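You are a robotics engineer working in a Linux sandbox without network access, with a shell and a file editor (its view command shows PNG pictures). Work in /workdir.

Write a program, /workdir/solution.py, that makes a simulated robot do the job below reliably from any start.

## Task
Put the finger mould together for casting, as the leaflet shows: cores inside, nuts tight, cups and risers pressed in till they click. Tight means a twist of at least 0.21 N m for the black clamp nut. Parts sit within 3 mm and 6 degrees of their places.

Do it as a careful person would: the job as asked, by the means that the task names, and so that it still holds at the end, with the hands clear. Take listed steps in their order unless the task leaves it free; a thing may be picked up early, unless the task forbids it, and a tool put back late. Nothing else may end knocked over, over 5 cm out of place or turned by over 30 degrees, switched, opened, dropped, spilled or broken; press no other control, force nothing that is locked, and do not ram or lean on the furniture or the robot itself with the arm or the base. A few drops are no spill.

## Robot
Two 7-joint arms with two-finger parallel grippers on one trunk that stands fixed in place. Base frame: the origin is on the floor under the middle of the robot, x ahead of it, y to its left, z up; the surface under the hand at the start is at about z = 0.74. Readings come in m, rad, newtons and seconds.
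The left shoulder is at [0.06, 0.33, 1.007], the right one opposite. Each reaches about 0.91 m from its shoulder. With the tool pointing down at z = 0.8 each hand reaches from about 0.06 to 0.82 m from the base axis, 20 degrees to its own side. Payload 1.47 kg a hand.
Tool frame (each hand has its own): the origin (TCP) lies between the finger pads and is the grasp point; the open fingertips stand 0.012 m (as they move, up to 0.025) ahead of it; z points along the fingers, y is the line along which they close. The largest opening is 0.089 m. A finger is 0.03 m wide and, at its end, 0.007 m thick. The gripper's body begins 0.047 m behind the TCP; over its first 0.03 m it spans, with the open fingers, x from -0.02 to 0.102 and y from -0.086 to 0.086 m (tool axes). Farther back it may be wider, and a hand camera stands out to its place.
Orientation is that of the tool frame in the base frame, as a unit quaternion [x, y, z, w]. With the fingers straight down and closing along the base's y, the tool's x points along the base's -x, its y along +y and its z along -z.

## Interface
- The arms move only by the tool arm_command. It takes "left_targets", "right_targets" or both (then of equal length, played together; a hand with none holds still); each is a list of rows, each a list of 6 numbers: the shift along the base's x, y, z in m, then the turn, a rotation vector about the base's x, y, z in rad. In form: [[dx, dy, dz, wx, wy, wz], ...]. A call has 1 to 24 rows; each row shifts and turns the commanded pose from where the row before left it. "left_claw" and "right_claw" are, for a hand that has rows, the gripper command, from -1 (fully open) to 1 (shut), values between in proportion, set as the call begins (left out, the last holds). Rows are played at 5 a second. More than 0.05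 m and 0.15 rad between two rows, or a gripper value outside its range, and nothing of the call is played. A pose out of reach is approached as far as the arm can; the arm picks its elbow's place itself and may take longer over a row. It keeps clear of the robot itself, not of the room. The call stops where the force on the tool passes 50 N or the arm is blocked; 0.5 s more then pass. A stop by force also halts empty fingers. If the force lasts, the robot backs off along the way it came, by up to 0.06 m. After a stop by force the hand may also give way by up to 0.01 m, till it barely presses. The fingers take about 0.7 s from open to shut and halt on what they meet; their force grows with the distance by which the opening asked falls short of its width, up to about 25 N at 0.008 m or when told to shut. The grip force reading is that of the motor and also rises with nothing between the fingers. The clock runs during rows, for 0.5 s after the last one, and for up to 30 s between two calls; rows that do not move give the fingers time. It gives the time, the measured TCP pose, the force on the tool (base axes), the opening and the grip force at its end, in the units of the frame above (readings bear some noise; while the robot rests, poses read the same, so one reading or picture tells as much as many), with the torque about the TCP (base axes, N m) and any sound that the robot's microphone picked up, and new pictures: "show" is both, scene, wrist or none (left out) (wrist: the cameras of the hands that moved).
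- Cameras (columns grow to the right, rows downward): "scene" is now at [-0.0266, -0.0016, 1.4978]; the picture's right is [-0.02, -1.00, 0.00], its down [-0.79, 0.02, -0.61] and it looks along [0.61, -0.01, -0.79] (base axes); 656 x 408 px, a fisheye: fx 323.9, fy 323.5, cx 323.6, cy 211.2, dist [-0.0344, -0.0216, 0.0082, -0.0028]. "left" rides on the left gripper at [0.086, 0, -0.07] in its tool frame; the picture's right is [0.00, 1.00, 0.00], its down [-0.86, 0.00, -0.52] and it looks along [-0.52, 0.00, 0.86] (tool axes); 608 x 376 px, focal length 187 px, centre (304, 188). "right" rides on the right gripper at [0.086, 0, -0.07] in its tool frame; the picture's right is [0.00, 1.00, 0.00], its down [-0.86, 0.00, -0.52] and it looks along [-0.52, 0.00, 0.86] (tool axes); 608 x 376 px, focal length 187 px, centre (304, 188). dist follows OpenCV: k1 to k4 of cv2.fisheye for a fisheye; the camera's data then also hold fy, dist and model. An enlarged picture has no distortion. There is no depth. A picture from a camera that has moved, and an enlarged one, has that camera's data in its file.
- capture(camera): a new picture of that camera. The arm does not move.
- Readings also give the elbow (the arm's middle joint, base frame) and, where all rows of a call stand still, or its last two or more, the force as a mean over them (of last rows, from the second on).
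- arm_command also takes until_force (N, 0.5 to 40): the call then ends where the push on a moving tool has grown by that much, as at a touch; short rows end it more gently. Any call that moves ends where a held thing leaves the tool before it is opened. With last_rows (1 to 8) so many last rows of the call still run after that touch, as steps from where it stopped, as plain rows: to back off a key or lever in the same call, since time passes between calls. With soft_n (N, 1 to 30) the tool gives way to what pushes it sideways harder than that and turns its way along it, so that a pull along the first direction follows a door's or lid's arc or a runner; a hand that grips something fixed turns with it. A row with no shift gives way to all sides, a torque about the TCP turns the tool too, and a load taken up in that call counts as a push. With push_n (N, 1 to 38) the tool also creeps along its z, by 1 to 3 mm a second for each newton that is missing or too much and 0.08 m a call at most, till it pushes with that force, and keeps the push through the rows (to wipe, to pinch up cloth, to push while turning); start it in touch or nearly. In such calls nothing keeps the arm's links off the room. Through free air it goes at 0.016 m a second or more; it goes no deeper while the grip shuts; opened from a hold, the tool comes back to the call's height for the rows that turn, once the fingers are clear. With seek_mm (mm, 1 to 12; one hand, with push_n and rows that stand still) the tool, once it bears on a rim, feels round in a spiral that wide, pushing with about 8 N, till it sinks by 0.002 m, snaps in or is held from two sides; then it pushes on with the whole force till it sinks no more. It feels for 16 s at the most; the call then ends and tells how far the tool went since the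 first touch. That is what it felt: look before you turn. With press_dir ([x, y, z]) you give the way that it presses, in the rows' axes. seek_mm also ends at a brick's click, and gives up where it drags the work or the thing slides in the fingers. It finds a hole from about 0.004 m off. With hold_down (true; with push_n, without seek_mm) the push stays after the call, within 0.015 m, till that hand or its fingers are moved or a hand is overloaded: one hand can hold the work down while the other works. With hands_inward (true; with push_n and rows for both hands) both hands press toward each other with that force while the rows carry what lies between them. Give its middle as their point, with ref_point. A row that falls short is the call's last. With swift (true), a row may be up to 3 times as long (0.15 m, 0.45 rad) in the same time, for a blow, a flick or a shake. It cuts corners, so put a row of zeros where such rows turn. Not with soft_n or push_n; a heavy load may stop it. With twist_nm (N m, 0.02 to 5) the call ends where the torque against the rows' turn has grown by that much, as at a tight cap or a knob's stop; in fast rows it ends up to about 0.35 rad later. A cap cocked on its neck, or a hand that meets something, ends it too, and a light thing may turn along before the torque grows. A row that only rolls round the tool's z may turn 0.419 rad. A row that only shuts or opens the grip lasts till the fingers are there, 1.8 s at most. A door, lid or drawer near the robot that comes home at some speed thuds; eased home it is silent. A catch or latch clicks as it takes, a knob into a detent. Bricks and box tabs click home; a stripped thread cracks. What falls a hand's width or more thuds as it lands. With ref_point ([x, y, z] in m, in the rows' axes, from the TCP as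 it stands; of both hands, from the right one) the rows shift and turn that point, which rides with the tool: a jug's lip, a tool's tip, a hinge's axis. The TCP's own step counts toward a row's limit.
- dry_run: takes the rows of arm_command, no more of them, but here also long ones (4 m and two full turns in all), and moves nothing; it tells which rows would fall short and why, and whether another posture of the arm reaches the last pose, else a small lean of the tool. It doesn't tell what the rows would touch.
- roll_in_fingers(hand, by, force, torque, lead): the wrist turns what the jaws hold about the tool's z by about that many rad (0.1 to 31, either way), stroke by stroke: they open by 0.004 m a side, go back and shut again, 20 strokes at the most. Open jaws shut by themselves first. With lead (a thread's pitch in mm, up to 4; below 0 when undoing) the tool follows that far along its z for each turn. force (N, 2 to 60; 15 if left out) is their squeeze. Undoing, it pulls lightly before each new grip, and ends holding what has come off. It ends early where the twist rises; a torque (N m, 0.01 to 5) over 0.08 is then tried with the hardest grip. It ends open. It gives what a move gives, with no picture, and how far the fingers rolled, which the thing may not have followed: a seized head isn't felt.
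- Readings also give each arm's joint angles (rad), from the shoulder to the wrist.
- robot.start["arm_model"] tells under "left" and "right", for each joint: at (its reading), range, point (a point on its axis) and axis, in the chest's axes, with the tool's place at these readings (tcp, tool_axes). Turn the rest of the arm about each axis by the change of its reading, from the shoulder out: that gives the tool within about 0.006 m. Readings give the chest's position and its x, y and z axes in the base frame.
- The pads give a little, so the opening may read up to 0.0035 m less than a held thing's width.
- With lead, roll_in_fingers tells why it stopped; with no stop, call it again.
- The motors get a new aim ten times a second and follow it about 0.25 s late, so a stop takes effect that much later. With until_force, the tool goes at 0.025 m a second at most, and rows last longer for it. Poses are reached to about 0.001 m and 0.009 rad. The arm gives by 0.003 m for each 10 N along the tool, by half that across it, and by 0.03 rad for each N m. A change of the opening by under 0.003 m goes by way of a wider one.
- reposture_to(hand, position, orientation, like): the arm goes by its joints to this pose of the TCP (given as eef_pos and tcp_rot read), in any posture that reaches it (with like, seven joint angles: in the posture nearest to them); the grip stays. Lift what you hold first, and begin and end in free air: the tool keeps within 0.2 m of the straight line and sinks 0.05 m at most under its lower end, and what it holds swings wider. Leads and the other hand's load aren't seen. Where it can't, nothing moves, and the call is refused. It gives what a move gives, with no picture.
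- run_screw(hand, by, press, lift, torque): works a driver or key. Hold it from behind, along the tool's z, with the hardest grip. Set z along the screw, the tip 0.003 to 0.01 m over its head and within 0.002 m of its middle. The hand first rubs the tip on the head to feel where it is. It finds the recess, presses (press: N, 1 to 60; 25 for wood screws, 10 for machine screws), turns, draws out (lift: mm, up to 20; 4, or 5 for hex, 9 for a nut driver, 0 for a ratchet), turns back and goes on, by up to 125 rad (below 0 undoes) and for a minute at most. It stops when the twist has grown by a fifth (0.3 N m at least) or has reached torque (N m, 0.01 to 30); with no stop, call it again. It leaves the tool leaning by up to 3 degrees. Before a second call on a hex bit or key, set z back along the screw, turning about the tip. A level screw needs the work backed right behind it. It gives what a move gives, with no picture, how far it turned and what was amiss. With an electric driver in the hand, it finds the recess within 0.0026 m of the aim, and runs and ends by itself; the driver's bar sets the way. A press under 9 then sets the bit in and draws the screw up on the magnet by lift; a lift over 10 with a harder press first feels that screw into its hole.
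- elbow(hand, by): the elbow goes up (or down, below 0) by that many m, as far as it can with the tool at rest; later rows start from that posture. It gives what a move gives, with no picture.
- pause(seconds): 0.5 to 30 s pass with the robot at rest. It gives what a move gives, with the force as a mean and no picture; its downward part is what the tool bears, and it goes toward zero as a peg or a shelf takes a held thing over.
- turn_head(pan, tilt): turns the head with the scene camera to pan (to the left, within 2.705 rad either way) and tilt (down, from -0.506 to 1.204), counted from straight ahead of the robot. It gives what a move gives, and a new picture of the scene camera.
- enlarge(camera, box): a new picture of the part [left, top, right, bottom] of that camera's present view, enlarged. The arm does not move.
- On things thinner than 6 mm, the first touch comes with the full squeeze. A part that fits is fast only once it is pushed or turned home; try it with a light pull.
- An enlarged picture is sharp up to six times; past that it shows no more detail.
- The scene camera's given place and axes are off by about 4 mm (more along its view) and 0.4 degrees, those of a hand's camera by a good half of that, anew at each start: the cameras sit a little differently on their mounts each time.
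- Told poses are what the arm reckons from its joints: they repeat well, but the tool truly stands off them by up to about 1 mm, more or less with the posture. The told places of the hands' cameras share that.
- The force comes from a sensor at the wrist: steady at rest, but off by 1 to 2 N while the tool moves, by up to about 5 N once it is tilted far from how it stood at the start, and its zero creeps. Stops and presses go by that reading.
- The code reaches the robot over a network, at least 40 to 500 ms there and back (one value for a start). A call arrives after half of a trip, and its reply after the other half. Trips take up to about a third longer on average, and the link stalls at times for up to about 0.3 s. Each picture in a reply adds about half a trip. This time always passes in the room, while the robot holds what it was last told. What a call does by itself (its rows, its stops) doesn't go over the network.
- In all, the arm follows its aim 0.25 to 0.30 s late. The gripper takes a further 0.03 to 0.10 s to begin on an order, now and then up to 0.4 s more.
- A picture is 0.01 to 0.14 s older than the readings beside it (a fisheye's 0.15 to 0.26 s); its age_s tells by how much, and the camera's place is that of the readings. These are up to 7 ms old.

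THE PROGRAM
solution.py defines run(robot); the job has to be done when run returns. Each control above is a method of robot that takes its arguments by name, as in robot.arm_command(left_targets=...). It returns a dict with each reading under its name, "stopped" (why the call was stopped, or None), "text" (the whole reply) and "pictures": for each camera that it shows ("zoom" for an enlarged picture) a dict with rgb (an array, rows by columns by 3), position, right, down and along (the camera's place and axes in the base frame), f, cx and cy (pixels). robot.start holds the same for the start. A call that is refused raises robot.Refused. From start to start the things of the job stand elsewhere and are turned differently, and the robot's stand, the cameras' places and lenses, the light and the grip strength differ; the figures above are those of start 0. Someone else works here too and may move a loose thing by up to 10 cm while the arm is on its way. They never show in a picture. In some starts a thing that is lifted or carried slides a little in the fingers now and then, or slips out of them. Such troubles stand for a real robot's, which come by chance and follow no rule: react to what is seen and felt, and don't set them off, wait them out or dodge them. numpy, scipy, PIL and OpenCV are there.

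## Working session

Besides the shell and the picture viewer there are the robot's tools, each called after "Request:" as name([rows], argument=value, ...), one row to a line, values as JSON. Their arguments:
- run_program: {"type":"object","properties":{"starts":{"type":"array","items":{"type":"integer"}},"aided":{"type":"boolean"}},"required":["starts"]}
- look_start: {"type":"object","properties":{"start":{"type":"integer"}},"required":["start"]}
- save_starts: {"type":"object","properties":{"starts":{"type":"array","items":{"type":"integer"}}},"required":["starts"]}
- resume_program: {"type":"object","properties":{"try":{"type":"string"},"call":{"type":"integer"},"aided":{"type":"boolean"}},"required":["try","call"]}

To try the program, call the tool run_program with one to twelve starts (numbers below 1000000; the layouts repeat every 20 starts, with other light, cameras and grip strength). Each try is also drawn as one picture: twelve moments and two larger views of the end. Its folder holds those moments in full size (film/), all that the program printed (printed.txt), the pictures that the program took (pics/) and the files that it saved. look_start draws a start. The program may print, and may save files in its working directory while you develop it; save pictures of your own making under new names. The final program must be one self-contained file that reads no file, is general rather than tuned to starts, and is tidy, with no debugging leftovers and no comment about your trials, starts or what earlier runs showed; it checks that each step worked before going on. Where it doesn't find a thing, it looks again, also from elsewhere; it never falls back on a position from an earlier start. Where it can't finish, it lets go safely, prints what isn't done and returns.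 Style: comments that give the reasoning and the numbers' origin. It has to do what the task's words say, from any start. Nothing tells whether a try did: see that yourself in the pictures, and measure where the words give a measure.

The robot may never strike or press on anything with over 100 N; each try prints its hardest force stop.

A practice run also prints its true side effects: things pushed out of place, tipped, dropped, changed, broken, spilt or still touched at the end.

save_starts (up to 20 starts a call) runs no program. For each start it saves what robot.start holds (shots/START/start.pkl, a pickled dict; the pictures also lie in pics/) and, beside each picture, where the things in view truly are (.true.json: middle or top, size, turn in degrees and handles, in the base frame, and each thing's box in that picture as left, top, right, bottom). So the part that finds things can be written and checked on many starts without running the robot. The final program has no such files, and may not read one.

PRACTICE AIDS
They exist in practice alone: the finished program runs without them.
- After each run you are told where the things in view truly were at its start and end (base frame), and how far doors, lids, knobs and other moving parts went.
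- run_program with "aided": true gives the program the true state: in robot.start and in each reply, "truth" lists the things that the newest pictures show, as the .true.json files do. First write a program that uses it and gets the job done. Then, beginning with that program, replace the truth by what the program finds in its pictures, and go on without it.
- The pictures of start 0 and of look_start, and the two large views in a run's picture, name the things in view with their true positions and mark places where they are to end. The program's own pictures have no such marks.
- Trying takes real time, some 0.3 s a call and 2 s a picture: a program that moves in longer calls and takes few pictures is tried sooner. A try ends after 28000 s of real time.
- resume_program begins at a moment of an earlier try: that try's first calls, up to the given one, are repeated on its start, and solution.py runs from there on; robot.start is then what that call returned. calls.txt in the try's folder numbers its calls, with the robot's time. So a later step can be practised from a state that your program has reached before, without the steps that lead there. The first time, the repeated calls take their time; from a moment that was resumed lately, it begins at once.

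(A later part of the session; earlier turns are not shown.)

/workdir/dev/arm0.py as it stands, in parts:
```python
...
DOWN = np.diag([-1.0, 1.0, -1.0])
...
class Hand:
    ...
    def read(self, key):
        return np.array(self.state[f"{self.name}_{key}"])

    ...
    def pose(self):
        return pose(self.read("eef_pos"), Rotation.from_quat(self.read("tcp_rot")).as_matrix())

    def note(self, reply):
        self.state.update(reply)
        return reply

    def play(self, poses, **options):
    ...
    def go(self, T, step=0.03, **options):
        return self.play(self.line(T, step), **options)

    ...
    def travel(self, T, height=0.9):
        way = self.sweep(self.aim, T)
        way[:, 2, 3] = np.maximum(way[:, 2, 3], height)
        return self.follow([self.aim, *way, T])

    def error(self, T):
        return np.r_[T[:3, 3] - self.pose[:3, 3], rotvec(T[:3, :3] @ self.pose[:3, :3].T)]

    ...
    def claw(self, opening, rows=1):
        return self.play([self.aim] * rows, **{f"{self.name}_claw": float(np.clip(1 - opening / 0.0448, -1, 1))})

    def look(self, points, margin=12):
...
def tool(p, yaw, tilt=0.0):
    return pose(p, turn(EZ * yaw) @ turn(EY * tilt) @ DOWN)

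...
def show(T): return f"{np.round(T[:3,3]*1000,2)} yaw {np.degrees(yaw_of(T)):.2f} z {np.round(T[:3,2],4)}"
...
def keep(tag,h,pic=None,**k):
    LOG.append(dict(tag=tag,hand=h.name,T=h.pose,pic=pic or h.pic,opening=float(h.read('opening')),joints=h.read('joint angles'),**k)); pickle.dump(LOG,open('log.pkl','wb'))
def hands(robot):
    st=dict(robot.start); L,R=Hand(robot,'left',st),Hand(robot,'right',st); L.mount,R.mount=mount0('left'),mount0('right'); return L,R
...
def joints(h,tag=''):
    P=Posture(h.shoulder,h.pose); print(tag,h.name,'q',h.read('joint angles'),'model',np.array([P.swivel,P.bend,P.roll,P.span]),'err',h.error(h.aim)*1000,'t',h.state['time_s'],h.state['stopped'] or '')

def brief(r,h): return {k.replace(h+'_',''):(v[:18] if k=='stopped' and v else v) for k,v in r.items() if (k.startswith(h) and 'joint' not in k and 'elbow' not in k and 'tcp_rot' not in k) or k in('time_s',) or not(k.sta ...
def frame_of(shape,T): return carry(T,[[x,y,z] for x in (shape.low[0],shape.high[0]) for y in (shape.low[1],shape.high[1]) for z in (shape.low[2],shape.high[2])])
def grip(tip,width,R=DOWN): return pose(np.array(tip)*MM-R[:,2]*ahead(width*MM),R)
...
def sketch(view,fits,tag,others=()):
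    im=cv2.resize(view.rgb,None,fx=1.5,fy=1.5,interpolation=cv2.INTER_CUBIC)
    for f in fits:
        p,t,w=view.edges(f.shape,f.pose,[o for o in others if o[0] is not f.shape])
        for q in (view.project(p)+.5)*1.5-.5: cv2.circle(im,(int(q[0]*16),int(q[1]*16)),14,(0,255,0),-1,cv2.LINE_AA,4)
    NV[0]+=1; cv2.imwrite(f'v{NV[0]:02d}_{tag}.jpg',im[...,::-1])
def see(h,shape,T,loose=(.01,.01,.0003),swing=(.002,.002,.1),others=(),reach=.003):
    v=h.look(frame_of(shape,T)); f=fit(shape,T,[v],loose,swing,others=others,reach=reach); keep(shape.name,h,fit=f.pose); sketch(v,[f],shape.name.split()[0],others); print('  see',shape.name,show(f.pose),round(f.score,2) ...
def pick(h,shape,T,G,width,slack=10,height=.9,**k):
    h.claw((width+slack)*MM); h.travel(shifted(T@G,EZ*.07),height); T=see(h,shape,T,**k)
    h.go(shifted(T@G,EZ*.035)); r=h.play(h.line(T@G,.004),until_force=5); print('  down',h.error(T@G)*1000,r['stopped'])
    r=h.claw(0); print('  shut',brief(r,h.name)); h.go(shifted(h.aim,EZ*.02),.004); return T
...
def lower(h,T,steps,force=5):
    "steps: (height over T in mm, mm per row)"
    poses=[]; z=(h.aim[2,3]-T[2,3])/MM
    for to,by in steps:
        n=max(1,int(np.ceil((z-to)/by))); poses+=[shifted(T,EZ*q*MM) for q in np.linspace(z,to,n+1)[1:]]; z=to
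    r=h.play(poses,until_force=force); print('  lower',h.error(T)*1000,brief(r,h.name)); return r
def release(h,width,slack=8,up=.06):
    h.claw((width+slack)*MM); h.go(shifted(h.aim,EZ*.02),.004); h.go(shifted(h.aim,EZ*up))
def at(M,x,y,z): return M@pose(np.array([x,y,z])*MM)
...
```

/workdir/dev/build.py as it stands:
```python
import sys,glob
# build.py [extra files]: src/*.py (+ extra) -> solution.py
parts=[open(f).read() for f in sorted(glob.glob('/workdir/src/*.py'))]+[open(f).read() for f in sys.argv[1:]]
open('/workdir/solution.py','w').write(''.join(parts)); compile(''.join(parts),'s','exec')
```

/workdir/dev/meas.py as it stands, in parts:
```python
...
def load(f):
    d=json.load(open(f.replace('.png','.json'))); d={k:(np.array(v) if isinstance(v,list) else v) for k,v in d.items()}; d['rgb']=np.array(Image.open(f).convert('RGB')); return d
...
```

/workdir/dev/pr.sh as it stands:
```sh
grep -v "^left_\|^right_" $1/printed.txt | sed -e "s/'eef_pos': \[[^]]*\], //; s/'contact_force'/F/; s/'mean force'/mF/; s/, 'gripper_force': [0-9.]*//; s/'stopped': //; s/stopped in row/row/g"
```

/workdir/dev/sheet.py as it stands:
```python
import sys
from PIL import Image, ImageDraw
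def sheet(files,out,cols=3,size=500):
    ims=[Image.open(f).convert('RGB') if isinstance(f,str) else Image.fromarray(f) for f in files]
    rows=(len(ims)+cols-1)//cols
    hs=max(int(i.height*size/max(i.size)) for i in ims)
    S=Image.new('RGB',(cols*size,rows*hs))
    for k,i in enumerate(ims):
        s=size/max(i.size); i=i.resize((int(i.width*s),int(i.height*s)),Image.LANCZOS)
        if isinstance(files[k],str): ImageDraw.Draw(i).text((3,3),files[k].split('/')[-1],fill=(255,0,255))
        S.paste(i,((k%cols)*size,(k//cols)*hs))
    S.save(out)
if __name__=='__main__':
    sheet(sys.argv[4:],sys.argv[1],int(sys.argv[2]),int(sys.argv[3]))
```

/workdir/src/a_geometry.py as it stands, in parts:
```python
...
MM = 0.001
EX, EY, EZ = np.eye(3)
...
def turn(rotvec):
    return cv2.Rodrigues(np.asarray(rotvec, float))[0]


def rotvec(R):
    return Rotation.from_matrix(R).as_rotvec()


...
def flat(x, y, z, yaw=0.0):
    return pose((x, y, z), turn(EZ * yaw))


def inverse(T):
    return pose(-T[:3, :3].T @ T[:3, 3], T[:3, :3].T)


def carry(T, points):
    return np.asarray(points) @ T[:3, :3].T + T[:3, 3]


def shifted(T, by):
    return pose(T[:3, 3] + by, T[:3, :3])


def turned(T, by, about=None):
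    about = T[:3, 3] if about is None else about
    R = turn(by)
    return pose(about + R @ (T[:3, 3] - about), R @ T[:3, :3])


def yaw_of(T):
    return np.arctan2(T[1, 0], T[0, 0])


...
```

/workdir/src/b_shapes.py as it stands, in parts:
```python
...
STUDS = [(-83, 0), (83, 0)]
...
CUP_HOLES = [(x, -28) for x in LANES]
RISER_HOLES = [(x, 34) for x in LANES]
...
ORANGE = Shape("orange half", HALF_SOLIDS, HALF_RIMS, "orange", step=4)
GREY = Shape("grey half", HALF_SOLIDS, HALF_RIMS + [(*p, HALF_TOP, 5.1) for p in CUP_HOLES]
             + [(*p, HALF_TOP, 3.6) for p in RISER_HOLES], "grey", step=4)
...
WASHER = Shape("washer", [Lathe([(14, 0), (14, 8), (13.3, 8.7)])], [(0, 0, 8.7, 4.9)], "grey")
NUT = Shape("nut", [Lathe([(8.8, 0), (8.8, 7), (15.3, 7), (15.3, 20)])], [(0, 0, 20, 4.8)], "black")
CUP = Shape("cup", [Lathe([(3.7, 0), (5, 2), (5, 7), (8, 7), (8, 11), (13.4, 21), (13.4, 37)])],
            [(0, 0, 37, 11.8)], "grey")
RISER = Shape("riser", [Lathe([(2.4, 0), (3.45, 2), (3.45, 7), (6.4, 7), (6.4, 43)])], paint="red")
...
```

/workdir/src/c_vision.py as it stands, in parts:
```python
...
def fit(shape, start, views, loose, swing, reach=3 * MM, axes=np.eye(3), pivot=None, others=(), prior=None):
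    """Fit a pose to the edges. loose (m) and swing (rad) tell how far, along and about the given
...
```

```bash
cd /workdir; cat dev/x4.py; cat runs/013_start0/calls.txt | head -150 | cut -c1-110 | tail -60; sh dev/pr.sh runs/013_start0 | cut -c1-220 | tail -40; python - <<'E'
import json,glob
seen=set()
for f in glob.glob('shots/0/pics/*.true.json'):
    d=json.load(open(f))
    for t in (d if isinstance(d,list) else d.get('things',d)):
        s=json.dumps({k:v for k,v in t.items() if k!='box'})
        if s not in seen: seen.add(s); print(s[:260])
E
```

```text
def peg(h,shape,P,G,width,M,hole,top,depth,spin_=0,slack=12,force=6,down=None):
    pick(h,shape,flat(*P,.74,spin_),G,width,slack,.88)
    goal=at(M,*hole,top)@flat(0,0,0,np.pi/2)
    h.travel(shifted(goal@G,EZ*(depth+6)*MM),.88); G=in_hand(h,shape,G)
    M=at(see(h,GREY,at(M,0,0,26),others=[(shape,h.pose@inverse(G))]),0,0,-26); M[2,3]=.74; goal=at(M,*hole,top)@flat(0,0,0,np.pi/2)
    h.go(shifted(goal@G,EZ*(depth+2)*MM)); print('  hover',h.error(shifted(goal@G,EZ*(depth+2)*MM))*1000)
    lower(h,goal@G,down,force); return M,goal,G
def run(robot):
    L,R=hands(robot); M=flat(.5255,.0065,.74,np.radians(-89.75))
    G=grip((-85,0,2),38,turn(EZ*np.pi)@DOWN); pick(L,GREY,flat(.551,.273,.74,np.radians(-96)),G,38,12)
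    goal=at(M,0,0,26); over=40
    L.travel(shifted(goal@G,EZ*(over+6)*MM),.87); G=in_hand(L,GREY,G)
    L.go(shifted(goal@G,EZ*(over+2)*MM)); print('  hover',L.error(shifted(goal@G,EZ*(over+2)*MM))*1000)
    r=lower(L,goal@G,[(over-5,1),(23,2)],6)
    if not r['stopped']: r=lower(L,goal@G,[(15,1),(6,2),(-3,1)],8)
    release(L,38,10); M=at(see(L,GREY,goal,loose=.003,swing=.02),0,0,-26); M[2,3]=.74
    M,goal,G=peg(L,WASHER,(.428,-.046),grip((0,0,1.5),28),28,M,STUDS[0],42,24,down=[(19,1),(4,2),(-2,1)]); release(L,28,10,.05)
    M,goal,G=peg(L,NUT,(.424,.046),grip((0,0,8),30),30,M,STUDS[0],50.7,15.3,down=[(5,1)])
    print(brief(L.state,'left')); joints(L)
    for k in range(4):
        r=L.note(robot.roll_in_fingers(hand='left',by=31,force=15,torque=.3,lead=1.25)); L.aim=L.pose; print(r['text'][:600]); print(brief(r,'left')); joints(L)
        L.look(frame_of(NUT,L.pose@inverse(G))); keep('nut',L)
        if 'rose' in r['text'] or 'twist' in r['text']: break
    L.go(shifted(L.aim,EZ*.06))
82 160.5 s arm_command
83 160.9 s enlarge
84 162.8 s arm_command
85 166.2 s arm_command
86 166.6 s enlarge
87 168.1 s arm_command
88 170.9 s arm_command
89 172.4 s arm_command
90 174.6 s arm_command
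91 178.5 s arm_command
92 178.9 s enlarge
93 179.6 s enlarge
94 180.9 s arm_command
95 184.0 s arm_command
96 185.3 s arm_command
97 187.4 s arm_command
98 188.8 s arm_command
99 189.2 s enlarge
100 194.9 s arm_command
101 196.7 s arm_command
102 200.9 s arm_command
103 201.3 s enlarge
104 202.9 s arm_command
105 205.7 s arm_command
106 207.2 s arm_command
107 209.6 s arm_command
108 213.0 s arm_command
109 213.4 s enlarge
110 215.6 s arm_command
111 216.0 s enlarge
112 217.3 s arm_command
113 221.1 s arm_command
114 227.1 s arm_command
115 244.6 s arm_command
116 251.7 s arm_command
117 253.0 s arm_command
118 255.1 s arm_command
119 256.6 s arm_command
120 257.1 s enlarge
121 258.6 s arm_command
122 262.4 s arm_command
123 262.8 s enlarge
124 264.4 s arm_command
125 267.1 s arm_command
126 268.5 s arm_command
127 270.6 s arm_command
128 273.3 s arm_command
129 273.7 s enlarge
130 274.4 s enlarge
131 275.8 s arm_command
132 277.4 s arm_command
133 281.2 s arm_command
134 298.7 s arm_command
135 311.0 s arm_command
136 312.3 s arm_command
137 314.4 s arm_command
138 315.8 s arm_command
139 316.1 s capture
140 318.3 s arm_command
141 318.7 s capture
  see core [ 481.33 -401.72  746.62] yaw -157.33 z [ 0.009 -0.011  1.   ] 0.87
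  down [-0.202 -0.505 -0.45  -2.155  0.996 -0.247] None
  shut {None, 'time_s': 172.4, F: [-0.3, -0.3, 0.3], mF: [-0.28, -0.29, 0.22], 'moment': [0.04, -0.02, 0.0], 'opening': 0.0158}
  in hand core [0.357 0.285 1.661] [  0.67  -28.868   1.312] 0.8
  see orange half [524.47   6.07 750.57] yaw -89.75 z [-0.    -0.001  1.   ] 0.84
  lower [-0.355  0.174 -1.051  1.383  5.131 -0.348] {'row 9 (', 'time_s': 184.0, F: [-0.4, -0.8, 1.7], 'moment': [0.0, -0.19, -0.07], 'opening': 0.0158}
  see core [515.97 -27.46 766.43] yaw -89.73 z [-0.024 -0.008  1.   ] 0.82
  see grey half [551.4  273.53 740.08] yaw -95.93 z [ 0. -0.  1.] 0.94
  down [-0.518 -0.333 -0.28  -1.293 -1.332  2.616] None
  shut {None, 'time_s': 207.2, F: [0.5, 0.2, 0.3], mF: [-0.09, 0.01, 0.38], 'moment': [-0.09, 0.15, 0.01], 'opening': 0.038}
  see orange half [524.37   6.91 750.06] yaw -90.03 z [-0. -0.  1.] 0.83
  in hand grey half [ 2.7    1.598 -3.317] [-4.41  36.225 11.59 ] 0.41
  hover [ 1.697  1.432  0.772 10.74  -4.765 22.313]
  lower [ -0.403  -0.568 -25.128   6.506  -0.29    8.239] {'row 14 ', 'time_s': 221.1, F: [-3.6, 1.0, 0.3], 'moment': [-0.03, 0.12, -0.58], 'opening': 0.0413}
  seek [  0.997  -1.268 -16.728  35.856  48.858  38.91 ] {'row 2 (', 'time_s': 227.1, F: [0.1, -0.1, 0.4], mF: [-2.41, 0.58, 2.99], 'moment': [-0.01, -0.02, -0.23], 'opening': 0.0403, 'the left tool went since the first 
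  seek [  3.397  -2.268 -14.928  35.484  72.81  124.273] {None, 'time_s': 244.6, F: [-0.3, 0.0, 5.1], mF: [-0.18, -0.14, 3.82], 'moment': [-0.04, -0.25, -0.34], 'opening': 0.0383, 'the left tool went since the first touc
  seek [  3.497  -2.368 -14.728  41.127  75.699 125.827] {'row 2 (', 'time_s': 251.7, F: [1.6, -0.4, 1.1], mF: [0.49, -0.73, 4.55], 'moment': [0.07, -0.11, 0.0], 'opening': 0.038, 'the left tool went since the first touc
  see grey half [522.65   7.9  767.55] yaw -90.05 z [-0.003 -0.005  1.   ] 0.22
  see washer [428.3  -45.28 740.04] yaw 0.00 z [ 0. -0.  1.] 0.94
  down [ 0.4    0.118  1.067 -3.99  -3.974 -1.998] None
  shut {None, 'time_s': 268.5, F: [0.3, 0.0, -0.1], mF: [0.05, -0.08, 0.05], 'moment': [0.0, 0.04, 0.01], 'opening': 0.0277}
  in hand washer [-1.097  0.8   -0.398] [-0.6   -9.595 -0.005] 0.97
  see grey half [520.43   8.01 766.  ] yaw -90.94 z [-0.  0.  1.] 0.16
  hover [-0.267  0.028  0.241 -0.52   1.603 -2.362]
  lower [  0.033   0.328 -23.759  -0.537  -0.397  -2.362] {'row 4 (', 'time_s': 277.4, F: [0.1, -0.2, 0.3], 'moment': [0.02, 0.01, 0.01], 'opening': 0.0277}
  seek [ -0.967   1.028 -15.759   7.554   9.538  -0.403] {'row 2 (', 'time_s': 281.2, F: [0.2, -0.3, 1.1], mF: [-0.38, 0.29, 4.71], 'moment': [-0.01, -0.01, 0.02], 'opening': 0.0277, 'the left tool went since the first t
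  seek [  0.633   1.128 -15.359  23.934  29.425  41.554] {None, 'time_s': 298.7, F: [1.7, 0.0, 9.2], mF: [-0.59, -0.45, 5.58], 'moment': [-0.18, -0.15, -0.02], 'opening': 0.0271, 'the left tool went since the first touch
  seek [  2.133   0.328 -16.659   7.748  13.543  33.586] {'row 2 (', 'time_s': 311.0, F: [1.1, -0.8, 1.5], mF: [0.96, -0.13, 5.74], 'moment': [-0.01, 0.02, 0.01], 'opening': 0.0271, 'the left tool went since the first to
M [520.43   8.01 740.  ] yaw -90.94 z [0. 0. 1.]
Traceback (most recent call last):
  File "solution.py", line 681, in run
    print('M',show(M)); print(where(L,'nut',(.41,.07)))
                              ~~~~~^^^^^^^^^^^^^^^^^^^
  File "solution.py", line 641, in where
    return min(c,key=lambda t:np.hypot(t['centre'][0]-near[0],t['centre'][1]-near[1]))
ValueError: min() iterable argument is empty
{"name": "clamp plate", "centre": [0.525, 0.005, 0.773], "size": [0.21, 0.11, 0.066], "yaw": -90.0, "tilt": 0, "foot_top_z": [0.74, 0.806]}
{"name": "orange mould half", "centre": [0.381, 0.246, 0.748], "size": [0.204, 0.116, 0.016], "yaw": -97.0, "tilt": 0, "foot_top_z": [0.74, 0.756]}
{"name": "grey mould half", "centre": [0.551, 0.273, 0.748], "size": [0.204, 0.116, 0.016], "yaw": -96.0, "tilt": 0, "foot_top_z": [0.74, 0.756]}
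{"name": "finger core", "centre": [0.418, -0.299, 0.767], "size": [0.016, 0.132, 0.018], "yaw": -88.0, "tilt": 0, "foot_top_z": [0.758, 0.776]}
{"name": "finger core", "centre": [0.456, -0.224, 0.766], "size": [0.016, 0.132, 0.018], "yaw": -121.0, "tilt": 7, "foot_top_z": [0.749, 0.782]}
{"name": "finger core", "centre": [0.481, -0.402, 0.748], "size": [0.016, 0.132, 0.018], "yaw": -158.0, "tilt": 1, "foot_top_z": [0.738, 0.758]}
{"name": "steel dowel", "centre": [0.415, 0.109, 0.758], "size": [0.01, 0.01, 0.036], "yaw": 147.0, "tilt": 0, "foot_top_z": [0.74, 0.776]}
{"name": "clamp washer", "centre": [0.428, -0.046, 0.744], "size": [0.028, 0.028, 0.009], "yaw": -143.0, "tilt": 0, "foot_top_z": [0.74, 0.749]}
{"name": "steel dowel", "centre": [0.316, 0.081, 0.758], "size": [0.01, 0.01, 0.036], "yaw": -54.0, "tilt": 0, "foot_top_z": [0.74, 0.776]}
{"name": "clamp washer", "centre": [0.527, -0.405, 0.744], "size": [0.028, 0.028, 0.009], "yaw": -173.0, "tilt": 0, "foot_top_z": [0.74, 0.749]}
{"name": "pouring cup", "centre": [0.553, -0.126, 0.751], "size": [0.027, 0.026, 0.037], "yaw": -167.0, "tilt": 68, "foot_top_z": [0.728, 0.775]}
{"name": "vent riser", "centre": [0.601, 0.14, 0.761], "size": [0.013, 0.013, 0.043], "yaw": 0.0, "tilt": 0, "foot_top_z": [0.74, 0.783]}
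{"name": "pouring cup", "centre": [0.637, 0.0, 0.758], "size": [0.027, 0.026, 0.037], "yaw": -18.0, "tilt": 0, "foot_top_z": [0.74, 0.777]}
{"name": "vent riser", "centre": [0.651, -0.242, 0.761], "size": [0.013, 0.013, 0.043], "yaw": -28.0, "tilt": 0, "foot_top_z": [0.74, 0.783]}
{"name": "pouring cup", "centre": [0.545, -0.352, 0.752], "size": [0.027, 0.026, 0.037], "yaw": -34.0, "tilt": 69, "foot_top_z": [0.73, 0.774]}
{"name": "vent riser", "centre": [0.6, -0.12, 0.746], "size": [0.013, 0.013, 0.043], "yaw": -11.0, "tilt": 90, "foot_top_z": [0.738, 0.754]}
```

View /workdir/start0/pics/000_scene.png

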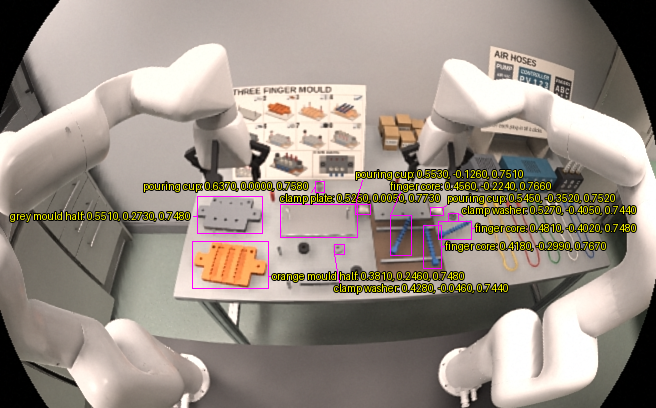

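```bash
cd /workdir; cat > dev/x8.py <<'E'

def held(h,shape,G,pitches=(0,)):
    T=h.pose@inverse(G); v=h.look(frame_of(shape,T)); T=v.tool@inverse(G); piv=carry(G,[0,0,.018]); best=None
    for p in pitches:
        S=turned(T,v.tool[:3,1]*p,carry(T,piv))
        f=fit(shape,S,[v],(.003,.0005,.002),(.01,.08,.01),axes=v.tool[:3,:3],pivot=piv)
        if best is None or f.score>best.score: best=f
    f=best; keep('held '+shape.name,h,fit=f.pose); sketch(v,[f],'held')
    G2=inverse(f.pose)@v.tool; D=inverse(G2)@G; print('  in hand',shape.name,(carry(inverse(G2),piv)-carry(inverse(G),piv))*1000,rotvec(D[:3,:3])*1000,round(f.score,2),h.state['time_s']); return G2
def seat(h,T,entry,push=6,steps=None):
    h.go(shifted(T,EZ*(entry+2)*MM)); print('  hover',h.error(shifted(T,EZ*(entry+2)*MM))*1000)
    r=lower(h,T,steps or [(entry-4,1),(5,2),(-2,1)],5)
    for k in range(2):
        if h.error(T)[2]>-.0015: break
        r=h.play([h.aim]*2,push_n=push,seek_mm=3); h.aim=h.pose; print('  seek',h.error(T)*1000,brief(r,h.name),r['stopped'])
def level(T,z): return flat(T[0,3],T[1,3],.74,yaw_of(T))
def run(robot):
    L,R=hands(robot); M=flat(.5244,.0065,.74,np.radians(-89.9)); P=(-.12,-.06,0,.06,.12)
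    G=grip((-85,0,2),38,turn(EZ*np.pi)@DOWN); pick(L,GREY,flat(.551,.273,.74,np.radians(-96)),G,38,12)
    G=held(L,GREY,G,P); L.note(robot.pause(seconds=5)); G=held(L,GREY,G,P)
    L.go(shifted(L.aim,EZ*.08)); G=held(L,GREY,G,P)
    G0=grip((-85,0,2),38,turn(EZ*np.pi)@DOWN)
    L.travel(shifted(at(M,0,0,26)@G0,[-.14,0,.075]),.87); G=held(L,GREY,G,P)
    M=level(see(L,ORANGE,at(M,0,0,10),others=[(GREY,L.pose@inverse(G))]),0); goal=at(M,0,0,26)
    L.go(shifted(goal@G,EZ*.07)); G=held(L,GREY,G,P); print(brief(L.state,'left'))
    seat(L,goal@G,40); G=held(L,GREY,G,P); release(L,38,10); M=level(see(L,GREY,goal,loose=.003,swing=.02),0); print(show(M))
E
python dev/build.py dev/arm0.py dev/x8.py; sed -n 98,108p runs/013_start0/calls.txt
```

```text
98 188.8 s arm_command
99 189.2 s enlarge
100 194.9 s arm_command
101 196.7 s arm_command
102 200.9 s arm_command
103 201.3 s enlarge
104 202.9 s arm_command
105 205.7 s arm_command
106 207.2 s arm_command
107 209.6 s arm_command
108 213.0 s arm_command
```

Request:
resume_program(try="013_start0", call=100)

```text
start 0: the program ran to its end; ended at 244 s after 25 calls; force stops 0; side effects: none; picture: runs/014_start0/film.png
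truly, at the start (base frame, m): clamp plate middle [0.525, 0.005, 0.773], turned -90.0 degrees; orange mould half middle [0.381, 0.246, 0.748], turned -97.0 degrees; grey mould half middle [0.551, 0.273, 0.748], turned -96.0 degrees; finger core middle [0.418, -0.299, 0.767], turned -88.0 degrees; finger core middle [0.456, -0.224, 0.766], turned -121.0 degrees; finger core middle [0.481, -0.402, 0.748], turned -158.0 degrees; steel dowel middle [0.415, 0.109, 0.758], turned 147.0 degrees; clamp washer middle [0.428, -0.046, 0.744], turned -143.0 degrees; steel dowel middle [0.316, 0.081, 0.758], turned -54.0 degrees; clamp washer middle [0.527, -0.405, 0.744], turned -173.0 degrees; pouring cup middle [0.553, -0.126, 0.751], turned -167.0 degrees; vent riser middle [0.601, 0.14, 0.761], turned 0.0 degrees; pouring cup middle [0.637, 0.0, 0.758], turned -18.0 degrees; vent riser middle [0.651, -0.242, 0.761], turned -28.0 degrees; pouring cup middle [0.545, -0.352, 0.752], turned -34.0 degrees; vent riser middle [0.6, -0.12, 0.746], turned -11.0 degrees
truly, at the end (base frame, m): clamp plate middle [0.525, 0.005, 0.773], turned -90.0 degrees; orange mould half middle [0.524, 0.005, 0.758], turned -90.0 degrees; grey mould half middle [0.525, 0.005, 0.774], turned -90.0 degrees; finger core middle [0.516, 0.005, 0.768], turned -90.0 degrees; finger core middle [0.515, 0.039, 0.768], turned -90.0 degrees; finger core middle [0.516, -0.029, 0.768], turned -90.0 degrees; steel dowel middle [0.567, 0.061, 0.768], turned 148.0 degrees; clamp washer middle [0.428, -0.046, 0.744], turned -143.0 degrees; steel dowel middle [0.567, -0.051, 0.768], turned -57.0 degrees; clamp washer middle [0.527, -0.405, 0.744], turned -173.0 degrees; pouring cup middle [0.553, -0.126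, 0.751], turned -167.0 degrees; vent riser middle [0.601, 0.14, 0.761], turned 0.0 degrees; pouring cup middle [0.637, 0.0, 0.758], turned -18.0 degrees; vent riser middle [0.651, -0.242, 0.761], turned -28.0 degrees; pouring cup middle [0.55, -0.354, 0.752], turned -38.0 degrees; vent riser middle [0.6, -0.12, 0.746], turned -11.0 degrees
.33, 0.0], [0.06, 0.33, 0.0], [-0.0036, 0.3819, 0.2813], [0.0426, 0.3614, 0.2955], [0.3591, 0.2112, 0.2712], [0.3591, 0.2112, 0.2712], [0.4272, 0.1775, 0.1742]], 'axis': [[0.0, 0.0, -1.0], [0.6319, 0.7751, 0.0], [0.2171, -0.177, -0.96], [0.423, 0.9033, -0.0709], [-0.8586, 0.4246, 0.2871], [0.4432, 0.8964, -0.0002], [0.0001, 0.0002, 1.0]], 'slides': [False, False, False, False, False, False, False], 'tcp': [0.4272, 0.1775, 0.0244], 'tool_axes': [[-1.0, 0.0005, 0.0001], [0.0005, 1.0, -0.0002], [-0.0001, -0.0002, -1.0]]}, 'right': {'at': [1.35839, -0.39549, -1.05243, 2.1691, -0.36739, 1.20009, -2.66233], 'range': [[-3.05433, 3.05433], [-2.02458, 2.05949], [-3.05433, 3.05433], [-0.05236, 3.15905], [-3.05433, 3.05433], [-1.65806, 3.10669], [-3.05433, 3.05433]], 'point': [[0.06, -0.33, 0.0], [0.06, -0.33, 0.0], [0.0362, -0.4404, 0.2704], [0.0858, -0.4265, 0.2804], [0.4052, -0.2918, 0.2238], [0.4052, -0.2918, 0.2238], [0.4726, -0.2567, 0.1269]], 'axis': [[0.0, 0.0, 1.0], [-0.9775, 0.2108, 0.0], [-0.0812, -0.3767, 0.9228], [-0.3154, 0.888, 0.3347], [0.827, 0.4302, -0.362], [-0.4615, 0.8872, -0.0001], [0.0003, 0.0001, -1.0]], 'slides': [False, False, False, False, False, False, False], 'tcp': [0.4726, -0.2567, -0.0229], 'tool_axes': [[-1.0, -0.0005, -0.0003], [-0.0005, 1.0, 0.0001], [0.0003, 0.0001, -1.0]]}}, 'mean force': [0.14, -0.01, -1.94], '1.79 times; it has an f, cx and cy of its own': '', '1.00 times; it has an f, cx and cy of its own':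 '', '1.89 times; it has an f, cx and cy of its own': ''}
  hover [-0.331 -0.146  0.423  1.73   3.2   -1.472]
  lower [ -0.131   0.754 -24.177   1.73    3.2    -1.472] {'stopped': 'stopped in row 15 ', 'time_s': 231.3, 'eef_pos': [0.5253, 0.093, 0.8169], 'contact_force': [-0.4, -0.4, 0.0], 'moment': [0.13, -0.02, 0.01], 'opening': 0.038, 'gripper_force': 24.9}
  seek [ 0.869  2.054 -0.177  1.726 -2.454 -1.317] {'stopped': 'stopped in row 2 (', 'time_s': 237.7, 'eef_pos': [0.5243, 0.0917, 0.7929], 'contact_force': [0.3, 0.8, -1.7], 'mean force': [-1.0, 0.84, 2.0], 'moment': [0.12, 0.01, 0.05], 'opening': 0.038, 'gripper_force': 24.9, 'the left tool went since the first touch': [-0.001, -0.0014, -0.0239]} stopped in row 2 (left hand): it sank and bears again, or is held from two sides; the commanded pose is now the measured one
  in hand grey half [-0.037 -0.024  0.006] [-1.554  2.863 -0.947] 0.9 237.7
  see grey half [524.74   5.65 765.75] yaw -89.88 z [-0.001 -0.002  1.   ] 0.94
[524.74   5.65 740.  ] yaw -89.88 z [0. 0. 1.]
```

```bash
cd /workdir; sh dev/pr.sh runs/014_start0 | cut -c1-200; sed -i "s/def brief(r,h): return {k.replace/def brief(r,h): return {k.replace/; s/or not(k.startswith(('left','right','chest','head','text','pictures','truth','stopped in')))/or k in ('stopped','fingers rolled','strokes','sound','sounds','heard')/" dev/arm0.py; grep -n "def brief" dev/arm0.py
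```

```text
  see grey half [551.39 273.39 740.04] yaw -95.88 z [-0. -0.  1.] 0.93
  down [-0.111 -0.064 -0.328  0.253  2.72  -0.669] None
  shut {None, 'time_s': 207.2, F: [0.2, 0.2, 0.0], mF: [-0.09, -0.02, 0.36], 'moment': [-0.08, 0.08, -0.03], 'opening': 0.038}
  in hand grey half [0.467 0.62  0.208] [-3.823  3.255  0.929] 0.99 209.3
  in hand grey half [0.014 0.122 0.029] [-0.443  0.062 -1.659] 0.99 216.0
  in hand grey half [ 0.055  0.059 -0.073] [ 0.262 -1.837 -0.687] 0.94 218.2
  in hand grey half [ 0.217 -0.016  0.238] [ -0.111 -55.643  -0.156] 0.95 221.9
  see orange half [524.44   7.03 749.98] yaw -89.96 z [-0.  0.  1.] 0.79
  in hand grey half [-0.026  0.046  0.03 ] [ 1.68  -0.68  -0.313] 0.95 225.4
{None, 'time_s': 225.4, F: [0.0, 0.1, -1.9], 'moment': [0.12, 0.01, 0.01], 'opening': 0.038, 'arm_model': {'left': {'at': [0.68399, -0.28397, -0.25587, 2.13785, -0.07383, 1.27968, -2.68292], 'range': 
  hover [-0.331 -0.146  0.423  1.73   3.2   -1.472]
  lower [ -0.131   0.754 -24.177   1.73    3.2    -1.472] {'row 15 ', 'time_s': 231.3, F: [-0.4, -0.4, 0.0], 'moment': [0.13, -0.02, 0.01], 'opening': 0.038}
  seek [ 0.869  2.054 -0.177  1.726 -2.454 -1.317] {'row 2 (', 'time_s': 237.7, F: [0.3, 0.8, -1.7], mF: [-1.0, 0.84, 2.0], 'moment': [0.12, 0.01, 0.05], 'opening': 0.038, 'the left tool went since th
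  in hand grey half [-0.037 -0.024  0.006] [-1.554  2.863 -0.947] 0.9 237.7
  see grey half [524.74   5.65 765.75] yaw -89.88 z [-0.001 -0.002  1.   ] 0.94
[524.74   5.65 740.  ] yaw -89.88 z [0. 0. 1.]
163:def brief(r,h): return {k.replace(h+'_',''):(v[:18] if k=='stopped' and v else v) for k,v in r.items() if (k.startswith(h) and 'joint' not in k and 'elbow' not in k and 'tcp_rot' not in k) or k in('time_s',) or k in ('stopped','fingers rolled','strokes','sound','sounds','heard')}
```

```bash
cd /workdir; tail -2 runs/014_start0/calls.txt; python - <<'E'
s=open('dev/x8.py').read(); s=s[:s.index('def run(robot)')]
open('dev/xh.py','w').write(s+'''
def peg(h,shape,P,G,width,M,hole,top,entry,under,uz,yaw=0,slack=12,spin=np.pi/2,**k):
    pick(h,shape,flat(*P,.74,yaw),G,width,slack,.87)
    goal=at(M,*hole,top)@flat(0,0,0,spin)
    h.travel(shifted(goal@G,EZ*(entry+8)*MM),.87); G=held(h,shape,G)
    M=level(see(h,under,at(M,0,0,uz),others=[(shape,h.pose@inverse(G))]),0); goal=at(M,*hole,top)@flat(0,0,0,spin)
    return M,goal,G
''')
E
cat > dev/x9.py <<'E'
def run(robot):
    L,R=hands(robot); M=flat(.5247,.0056,.74,np.radians(-89.9))
    M,goal,G=peg(L,WASHER,(.428,-.046),grip((0,0,1.5),28),28,M,STUDS[0],42,24,GREY,26); seat(L,goal@G,24); release(L,28,10,.05)
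    M,goal,G=peg(L,NUT,(.426,.045),grip((0,0,8),30),30,M,STUDS[0],50.7,15.3,GREY,26)
    L.go(shifted(goal@G,EZ*17.5*MM)); r=lower(L,goal@G,[(8,1)],5); print(r['text'][:900])
    joints(L)
    for k in range(3):
        r=L.note(robot.roll_in_fingers(hand='left',by=31,force=15,torque=.3,lead=1.25)); L.aim=L.pose; print(r['text'][:1200].replace('\n',' | ')); print(L.error(goal@G)*1000); joints(L)
        v=L.look(frame_of(NUT,L.pose@inverse(G))); keep('nut',L); sketch(v,[],'nut')
        if r['stopped']: break
    L.go(shifted(L.aim,EZ*.06)); L.look(frame_of(GREY,at(M,0,0,26)))
E
python dev/build.py dev/arm0.py dev/xh.py dev/x9.py
```

```text
124 243.2 s arm_command
125 243.6 s enlarge
```

Request:
resume_program(try="014_start0", call=125)

```text
start 0: the program ran to its end; ended at 464 s after 36 calls; force stops 0; side effects: none; picture: runs/015_start0/film.png
truly, at the start (base frame, m): clamp plate middle [0.525, 0.005, 0.773], turned -90.0 degrees; orange mould half middle [0.381, 0.246, 0.748], turned -97.0 degrees; grey mould half middle [0.551, 0.273, 0.748], turned -96.0 degrees; finger core middle [0.418, -0.299, 0.767], turned -88.0 degrees; finger core middle [0.456, -0.224, 0.766], turned -121.0 degrees; finger core middle [0.481, -0.402, 0.748], turned -158.0 degrees; steel dowel middle [0.415, 0.109, 0.758], turned 147.0 degrees; clamp washer middle [0.428, -0.046, 0.744], turned -143.0 degrees; steel dowel middle [0.316, 0.081, 0.758], turned -54.0 degrees; clamp washer middle [0.527, -0.405, 0.744], turned -173.0 degrees; pouring cup middle [0.553, -0.126, 0.751], turned -167.0 degrees; vent riser middle [0.601, 0.14, 0.761], turned 0.0 degrees; pouring cup middle [0.637, 0.0, 0.758], turned -18.0 degrees; vent riser middle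 [0.651, -0.242, 0.761], turned -28.0 degrees; pouring cup middle [0.545, -0.352, 0.752], turned -34.0 degrees; vent riser middle [0.6, -0.12, 0.746], turned -11.0 degrees
truly, at the end (base frame, m): clamp plate middle [0.525, 0.006, 0.773], turned -90.0 degrees; orange mould half middle [0.524, 0.006, 0.758], turned -90.0 degrees; grey mould half middle [0.524, 0.006, 0.774], turned -90.0 degrees; finger core middle [0.516, 0.006, 0.768], turned -89.0 degrees; finger core middle [0.515, 0.04, 0.768], turned -90.0 degrees; finger core middle [0.516, -0.028, 0.768], turned -89.0 degrees; steel dowel middle [0.566, 0.062, 0.768], turned 151.0 degrees; clamp washer middle [0.524, 0.088, 0.786], turned -142.0 degrees; steel dowel middle [0.566, -0.05, 0.768], turned -55.0 degrees; clamp washer middle [0.527, -0.405, 0.744], turned -173.0 degrees; pouring cup middle [0.553, -0.126, 0.751], turned -167.0 degrees; vent riser middle [0.601, 0.14, 0.761], turned 0.0 degrees; pouring cup middle [0.637, 0.0, 0.758], turned -18.0 degrees; pouring cup middle [0.55, -0.354, 0.752], turned -38.0 degrees; vent riser middle [0.6, -0.12, 0.746], turned -11.0 degrees; black clamp nut middle [0.524, 0.089, 0.801], turned 64.0 degrees
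kes: 6
[ -0.295  -0.208  -5.824   9.411  -3.097 709.761]
 left q [-0.241  0.478  0.778  1.991 -0.44   0.843 -3.067] model [-0.008  0.78   2.91   0.452] err [0. 0. 0. 0. 0. 0.] t 362.7 
time_s: 425.1 | left_eef_pos: [0.5242, 0.0881, 0.8275] | left_tcp_rot: [0.347, 0.938, 0.004, -0.002] | left_contact_force: [0.4, -0.4, -0.3] | left_mean force: [0.41, -0.19, -0.3] | left_moment: [0.05, 0.05, 0.01] | left_opening: 0.0479 | left_gripper_force: 0.1 | left_joint angles: [-0.229, 0.489, 0.775, 1.979, -0.457, 0.86, -3.051] | left_elbow: [0.2339, 0.3329, 1.248] | right_eef_pos: [0.22, -0.7202, 1.0496] | right_tcp_rot: [0.963, 0.269, 0.002, 0.001] | right_contact_force: [0.2, 0.0, -0.2] | right_mean force: [0.21, -0.1, 0.0] | right_moment: [-0.01, 0.03, 0.01] | right_opening: 0.0221 | right_gripper_force: 0.1 | right_joint angles: [0.253, -0.625, -1.103, 1.983, -0.55, 1.484, -1.255] | right_elbow: [-0.0759, -0.4141, 1.258] | chest position: [-0.0, 0.0002, 1.0071] | chest axes: [[1.0, 0.0, 0.0], [0.0, 1.0, 0.0], [0.0, 0.0, 1.0]] | head pan, tilt: [-0.021, 0.916] | fingers rolled: 15.708 | strokes: 6
[ -0.295   0.192  -3.824  -4.879  -9.273 714.159]
 left q [-0.229  0.489  0.775  1.979 -0.457  0.86  -3.051] model [0.01  0.788 2.923 0.454] err [0. 0. 0. 0. 0. 0.] t 425.1 
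time_s: 461.8 | left_eef_pos: [0.5246, 0.0886, 0.8272] | left_tcp_rot: [-0.167, 0.986, 0.002, 0.001] | left_contact_force: [0.3, -0.4, 0.3] | left_mean force: [0.24, -0.29, 0.16] | left_moment: [0.06, 0.05, 0.0] | left_opening: 0.0485 | left_gripper_force: 0.1 | left_joint angles: [-0.07, 0.424, 0.592, 1.995, -0.328, 0.815, -2.098] | left_elbow: [0.222, 0.3121, 1.256] | right_eef_pos: [0.22, -0.7202, 1.0496] | right_tcp_rot: [0.963, 0.269, 0.002, 0.001] | right_contact_force: [-0.1, -0.5, -0.1] | right_mean force: [-0.03, -0.54, -0.12] | right_moment: [0.08, -0.03, 0.0] | right_opening: 0.0221 | right_gripper_force: 0.0 | right_joint angles: [0.253, -0.625, -1.103, 1.983, -0.55, 1.484, -1.255] | right_elbow: [-0.0761, -0.4131, 1.258] | chest position: [-0.0, 0.0002, 1.0071] | chest axes: [[1.0, 0.0, 0.0], [0.0, 1.0, 0.0], [0.0, 0.0, 1.0]] | head pan, tilt: [-0.021, 0.916] | fingers rolled: 5.411 | strokes: 4 | stopped: the twist at the wrist rose to the torque asked for
[  -0.695   -0.308   -3.524    1.306   -0.795 -330.013]
 left q [-0.07   0.424  0.592  1.995 -0.328  0.815 -2.098] model [ 0.006  0.781 -2.321  0.453] err [0. 0. 0. 0. 0. 0.] t 461.8 the twist at the wrist rose to the torque asked for
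```

```bash
cd /workdir; sh dev/pr.sh runs/015_start0 | cut -c1-200 | head -24; ls runs/015_start0; python dev/sheet.py pics/a.png 3 520 runs/015_start0/v0[5-9]*.jpg; cat runs/015_start0/calls.txt | tail -12
```

```text
  see washer [427.96 -45.23 739.99] yaw -0.00 z [0. 0. 1.] 0.93
  down [-0.234 -0.829  0.318  1.957  0.063 -0.008] None
  shut {None, 'time_s': 260.4, F: [0.1, 0.2, 0.3], mF: [0.21, 0.09, 0.35], 'moment': [-0.03, 0.01, 0.01], 'opening': 0.0277}
  in hand washer [-0.701  0.826 -0.251] [-1.431  2.844 -0.   ] 0.96 265.2
  see grey half [525.07   6.14 765.93] yaw -89.65 z [-0. -0.  1.] 0.89
  hover [-0.082 -0.363  0.478 -5.408 -2.868 -3.948]
  lower [-0.782  0.637 -7.822 -1.432  3.147  0.053] {'row 15 ', 'time_s': 271.6, F: [1.3, -0.1, 0.8], 'moment': [-0.01, -0.02, 0.01], 'opening': 0.0277}
  seek [-1.282  0.637  0.078  0.571  1.155  2.058] {'row 2 (', 'time_s': 275.6, F: [-0.1, 0.1, 0.8], mF: [-0.01, 0.79, 4.54], 'moment': [0.01, 0.01, 0.01], 'opening': 0.0277} row 2 (left hand): it san
  see nut [425.48  46.29 740.01] yaw -0.00 z [ 0. -0.  1.] 0.95
  down [-0.413  0.291 -0.002  2.054  0.117  5.988] None
  shut {None, 'time_s': 290.7, F: [-0.1, 0.0, 0.6], mF: [-0.03, 0.04, 0.44], 'moment': [-0.01, -0.03, 0.02], 'opening': 0.032}
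  in hand nut [-0.293  0.889  0.094] [ 4.756  3.64  -0.017] 0.91 295.1
  see grey half [524.72   6.27 765.91] yaw -89.68 z [ 0. -0.  1.] 0.85
  lower [-0.295  0.092 -8.124  2.764  2.386 -2.445] {'row 10 ', 'time_s': 300.9, F: [1.0, -0.2, 0.6], 'moment': [0.01, -0.02, 0.02], 'opening': 0.032}
time_s: 300.9
left joints allow a turn about the tool's z of: [1.047, -6.283]
chest position: [-0.0, 0.0002, 1.0071]
chest axes: [[1.0, 0.0, 0.0], [0.0, 1.0, 0.0], [0.0, 0.0, 1.0]]
head pan, tilt: [-0.021, 0.916]
row 10 (left hand): the force on the tool changed by as mu
 left q [ 0.115  0.374  0.391  2.004 -0.202  0.798 -2.51 ] model [ 0.006  0.784 -2.647  0.452] err [-0.294  0.09   0.003  2.764  2.386 -2.445] t 300.9 row 10 (left hand): the force on the tool changed
time_s: 362.7 | left_eef_pos: [0.5242, 0.0885, 0.8295] | left_tcp_rot: [0.345, 0.939, -0.003, 0.001] | left_contact_force: [0.1, -0.1, 0.2] | left_mean force: [0.14, -0.01, -0.16] | left_moment: [0.0,
[ -0.295  -0.208  -5.824   9.411  -3.097 709.761]
 left q [-0.241  0.478  0.778  1.991 -0.44   0.843 -3.067] model [-0.008  0.78   2.91   0.452] err [0. 0. 0. 0. 0. 0.] t 362.7 
calls.txt
film
film.png
log.pkl
pics
printed.txt
solution.py
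v01_washer.jpg
v02_held.jpg
v03_grey.jpg
v04_nut.jpg
v05_held.jpg
v06_grey.jpg
v07_nut.jpg
v08_nut.jpg
v09_nut.jpg
150 295.5 s enlarge
151 296.2 s enlarge
152 297.6 s arm_command
153 300.9 s arm_command
154 362.7 s roll_in_fingers
155 363.1 s enlarge
156 425.1 s roll_in_fingers
157 425.4 s enlarge
158 461.8 s roll_in_fingers
159 462.2 s enlarge
160 463.7 s arm_command
161 464.1 s enlarge
```

View /workdir/pics/a.png

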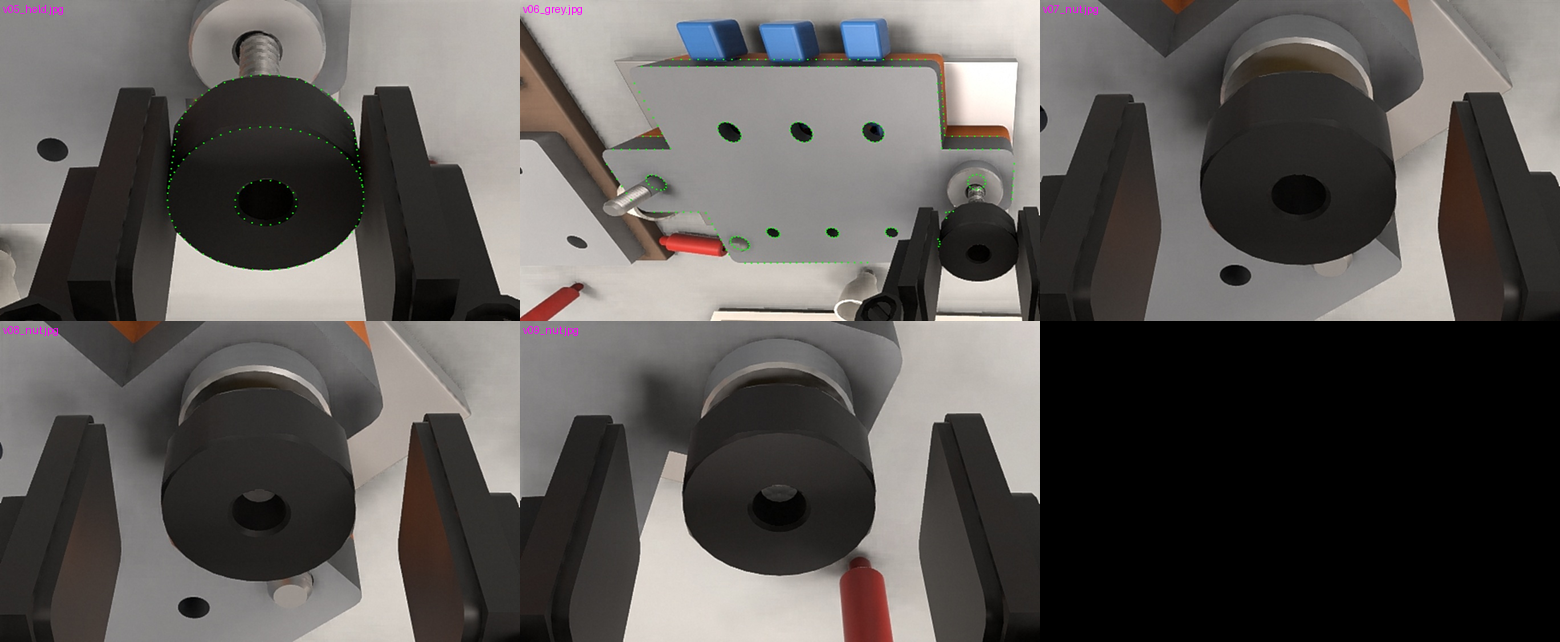

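```bash
cd /workdir
cat > dev/x10.py <<'E'
def txt(r): return ' | '.join(l for l in r['text'].split('\n') if not l.startswith(('left','right','chest','head','time')))
def run(robot):
    L,R=hands(robot); M=flat(.5247,.0062,.74,np.radians(-89.7))
    G=grip((0,0,9),30); goal=at(M,*STUDS[0],50.7)@flat(0,0,0,np.pi/2)
    L.claw(.046); L.travel(shifted(goal@G,EZ*.03),.85); L.go(goal@G); r=L.claw(0,3); print(brief(r,'left')); T0=L.pose
    for k in range(5):
        r=L.play([turned(L.aim,-EZ*.01*j) for j in (1,2)]+[turned(L.aim,-EZ*.02)]*2,show='none'); print(k,L.error(T0)[5],brief(r,'left'),txt(r))
        if abs(L.read('moment')[2])>.3: break
    L.claw(.046); L.go(shifted(L.aim,EZ*.06))
    for shape,P,G,w,hole in ((CUP,(.637,0),grip((0,0,22),27),27,CUP_HOLES[1]),(RISER,(.601,.14),grip((0,0,26),13),13,RISER_HOLES[1])):
        M,goal,G=peg(L,shape,P,G,w,M,hole,35,7,GREY,26,yaw=0 if shape is CUP else np.pi/2,spin=np.pi)
        L.go(shifted(goal@G,EZ*9*MM)); r=lower(L,goal@G,[(-2,1)],5); print(txt(r))
        for k in range(12):
            r=L.play([shifted(L.aim,-EZ*MM)]+[shifted(L.aim,-EZ*MM)]*2,show='none'); print(k,L.error(goal@G)[:3]*1000,L.read('mean force'),txt(r))
            if L.read('mean force')[2]>28 or 'click' in r['text']: print([k for k in r if not k.startswith(('left','right'))]); break
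        G=held(L,shape,G); release(L,w,10,.04); see(L,shape,goal,loose=.003,swing=.02)
E
python dev/build.py dev/arm0.py dev/xh.py dev/x10.py
```

```text
(no output)
```

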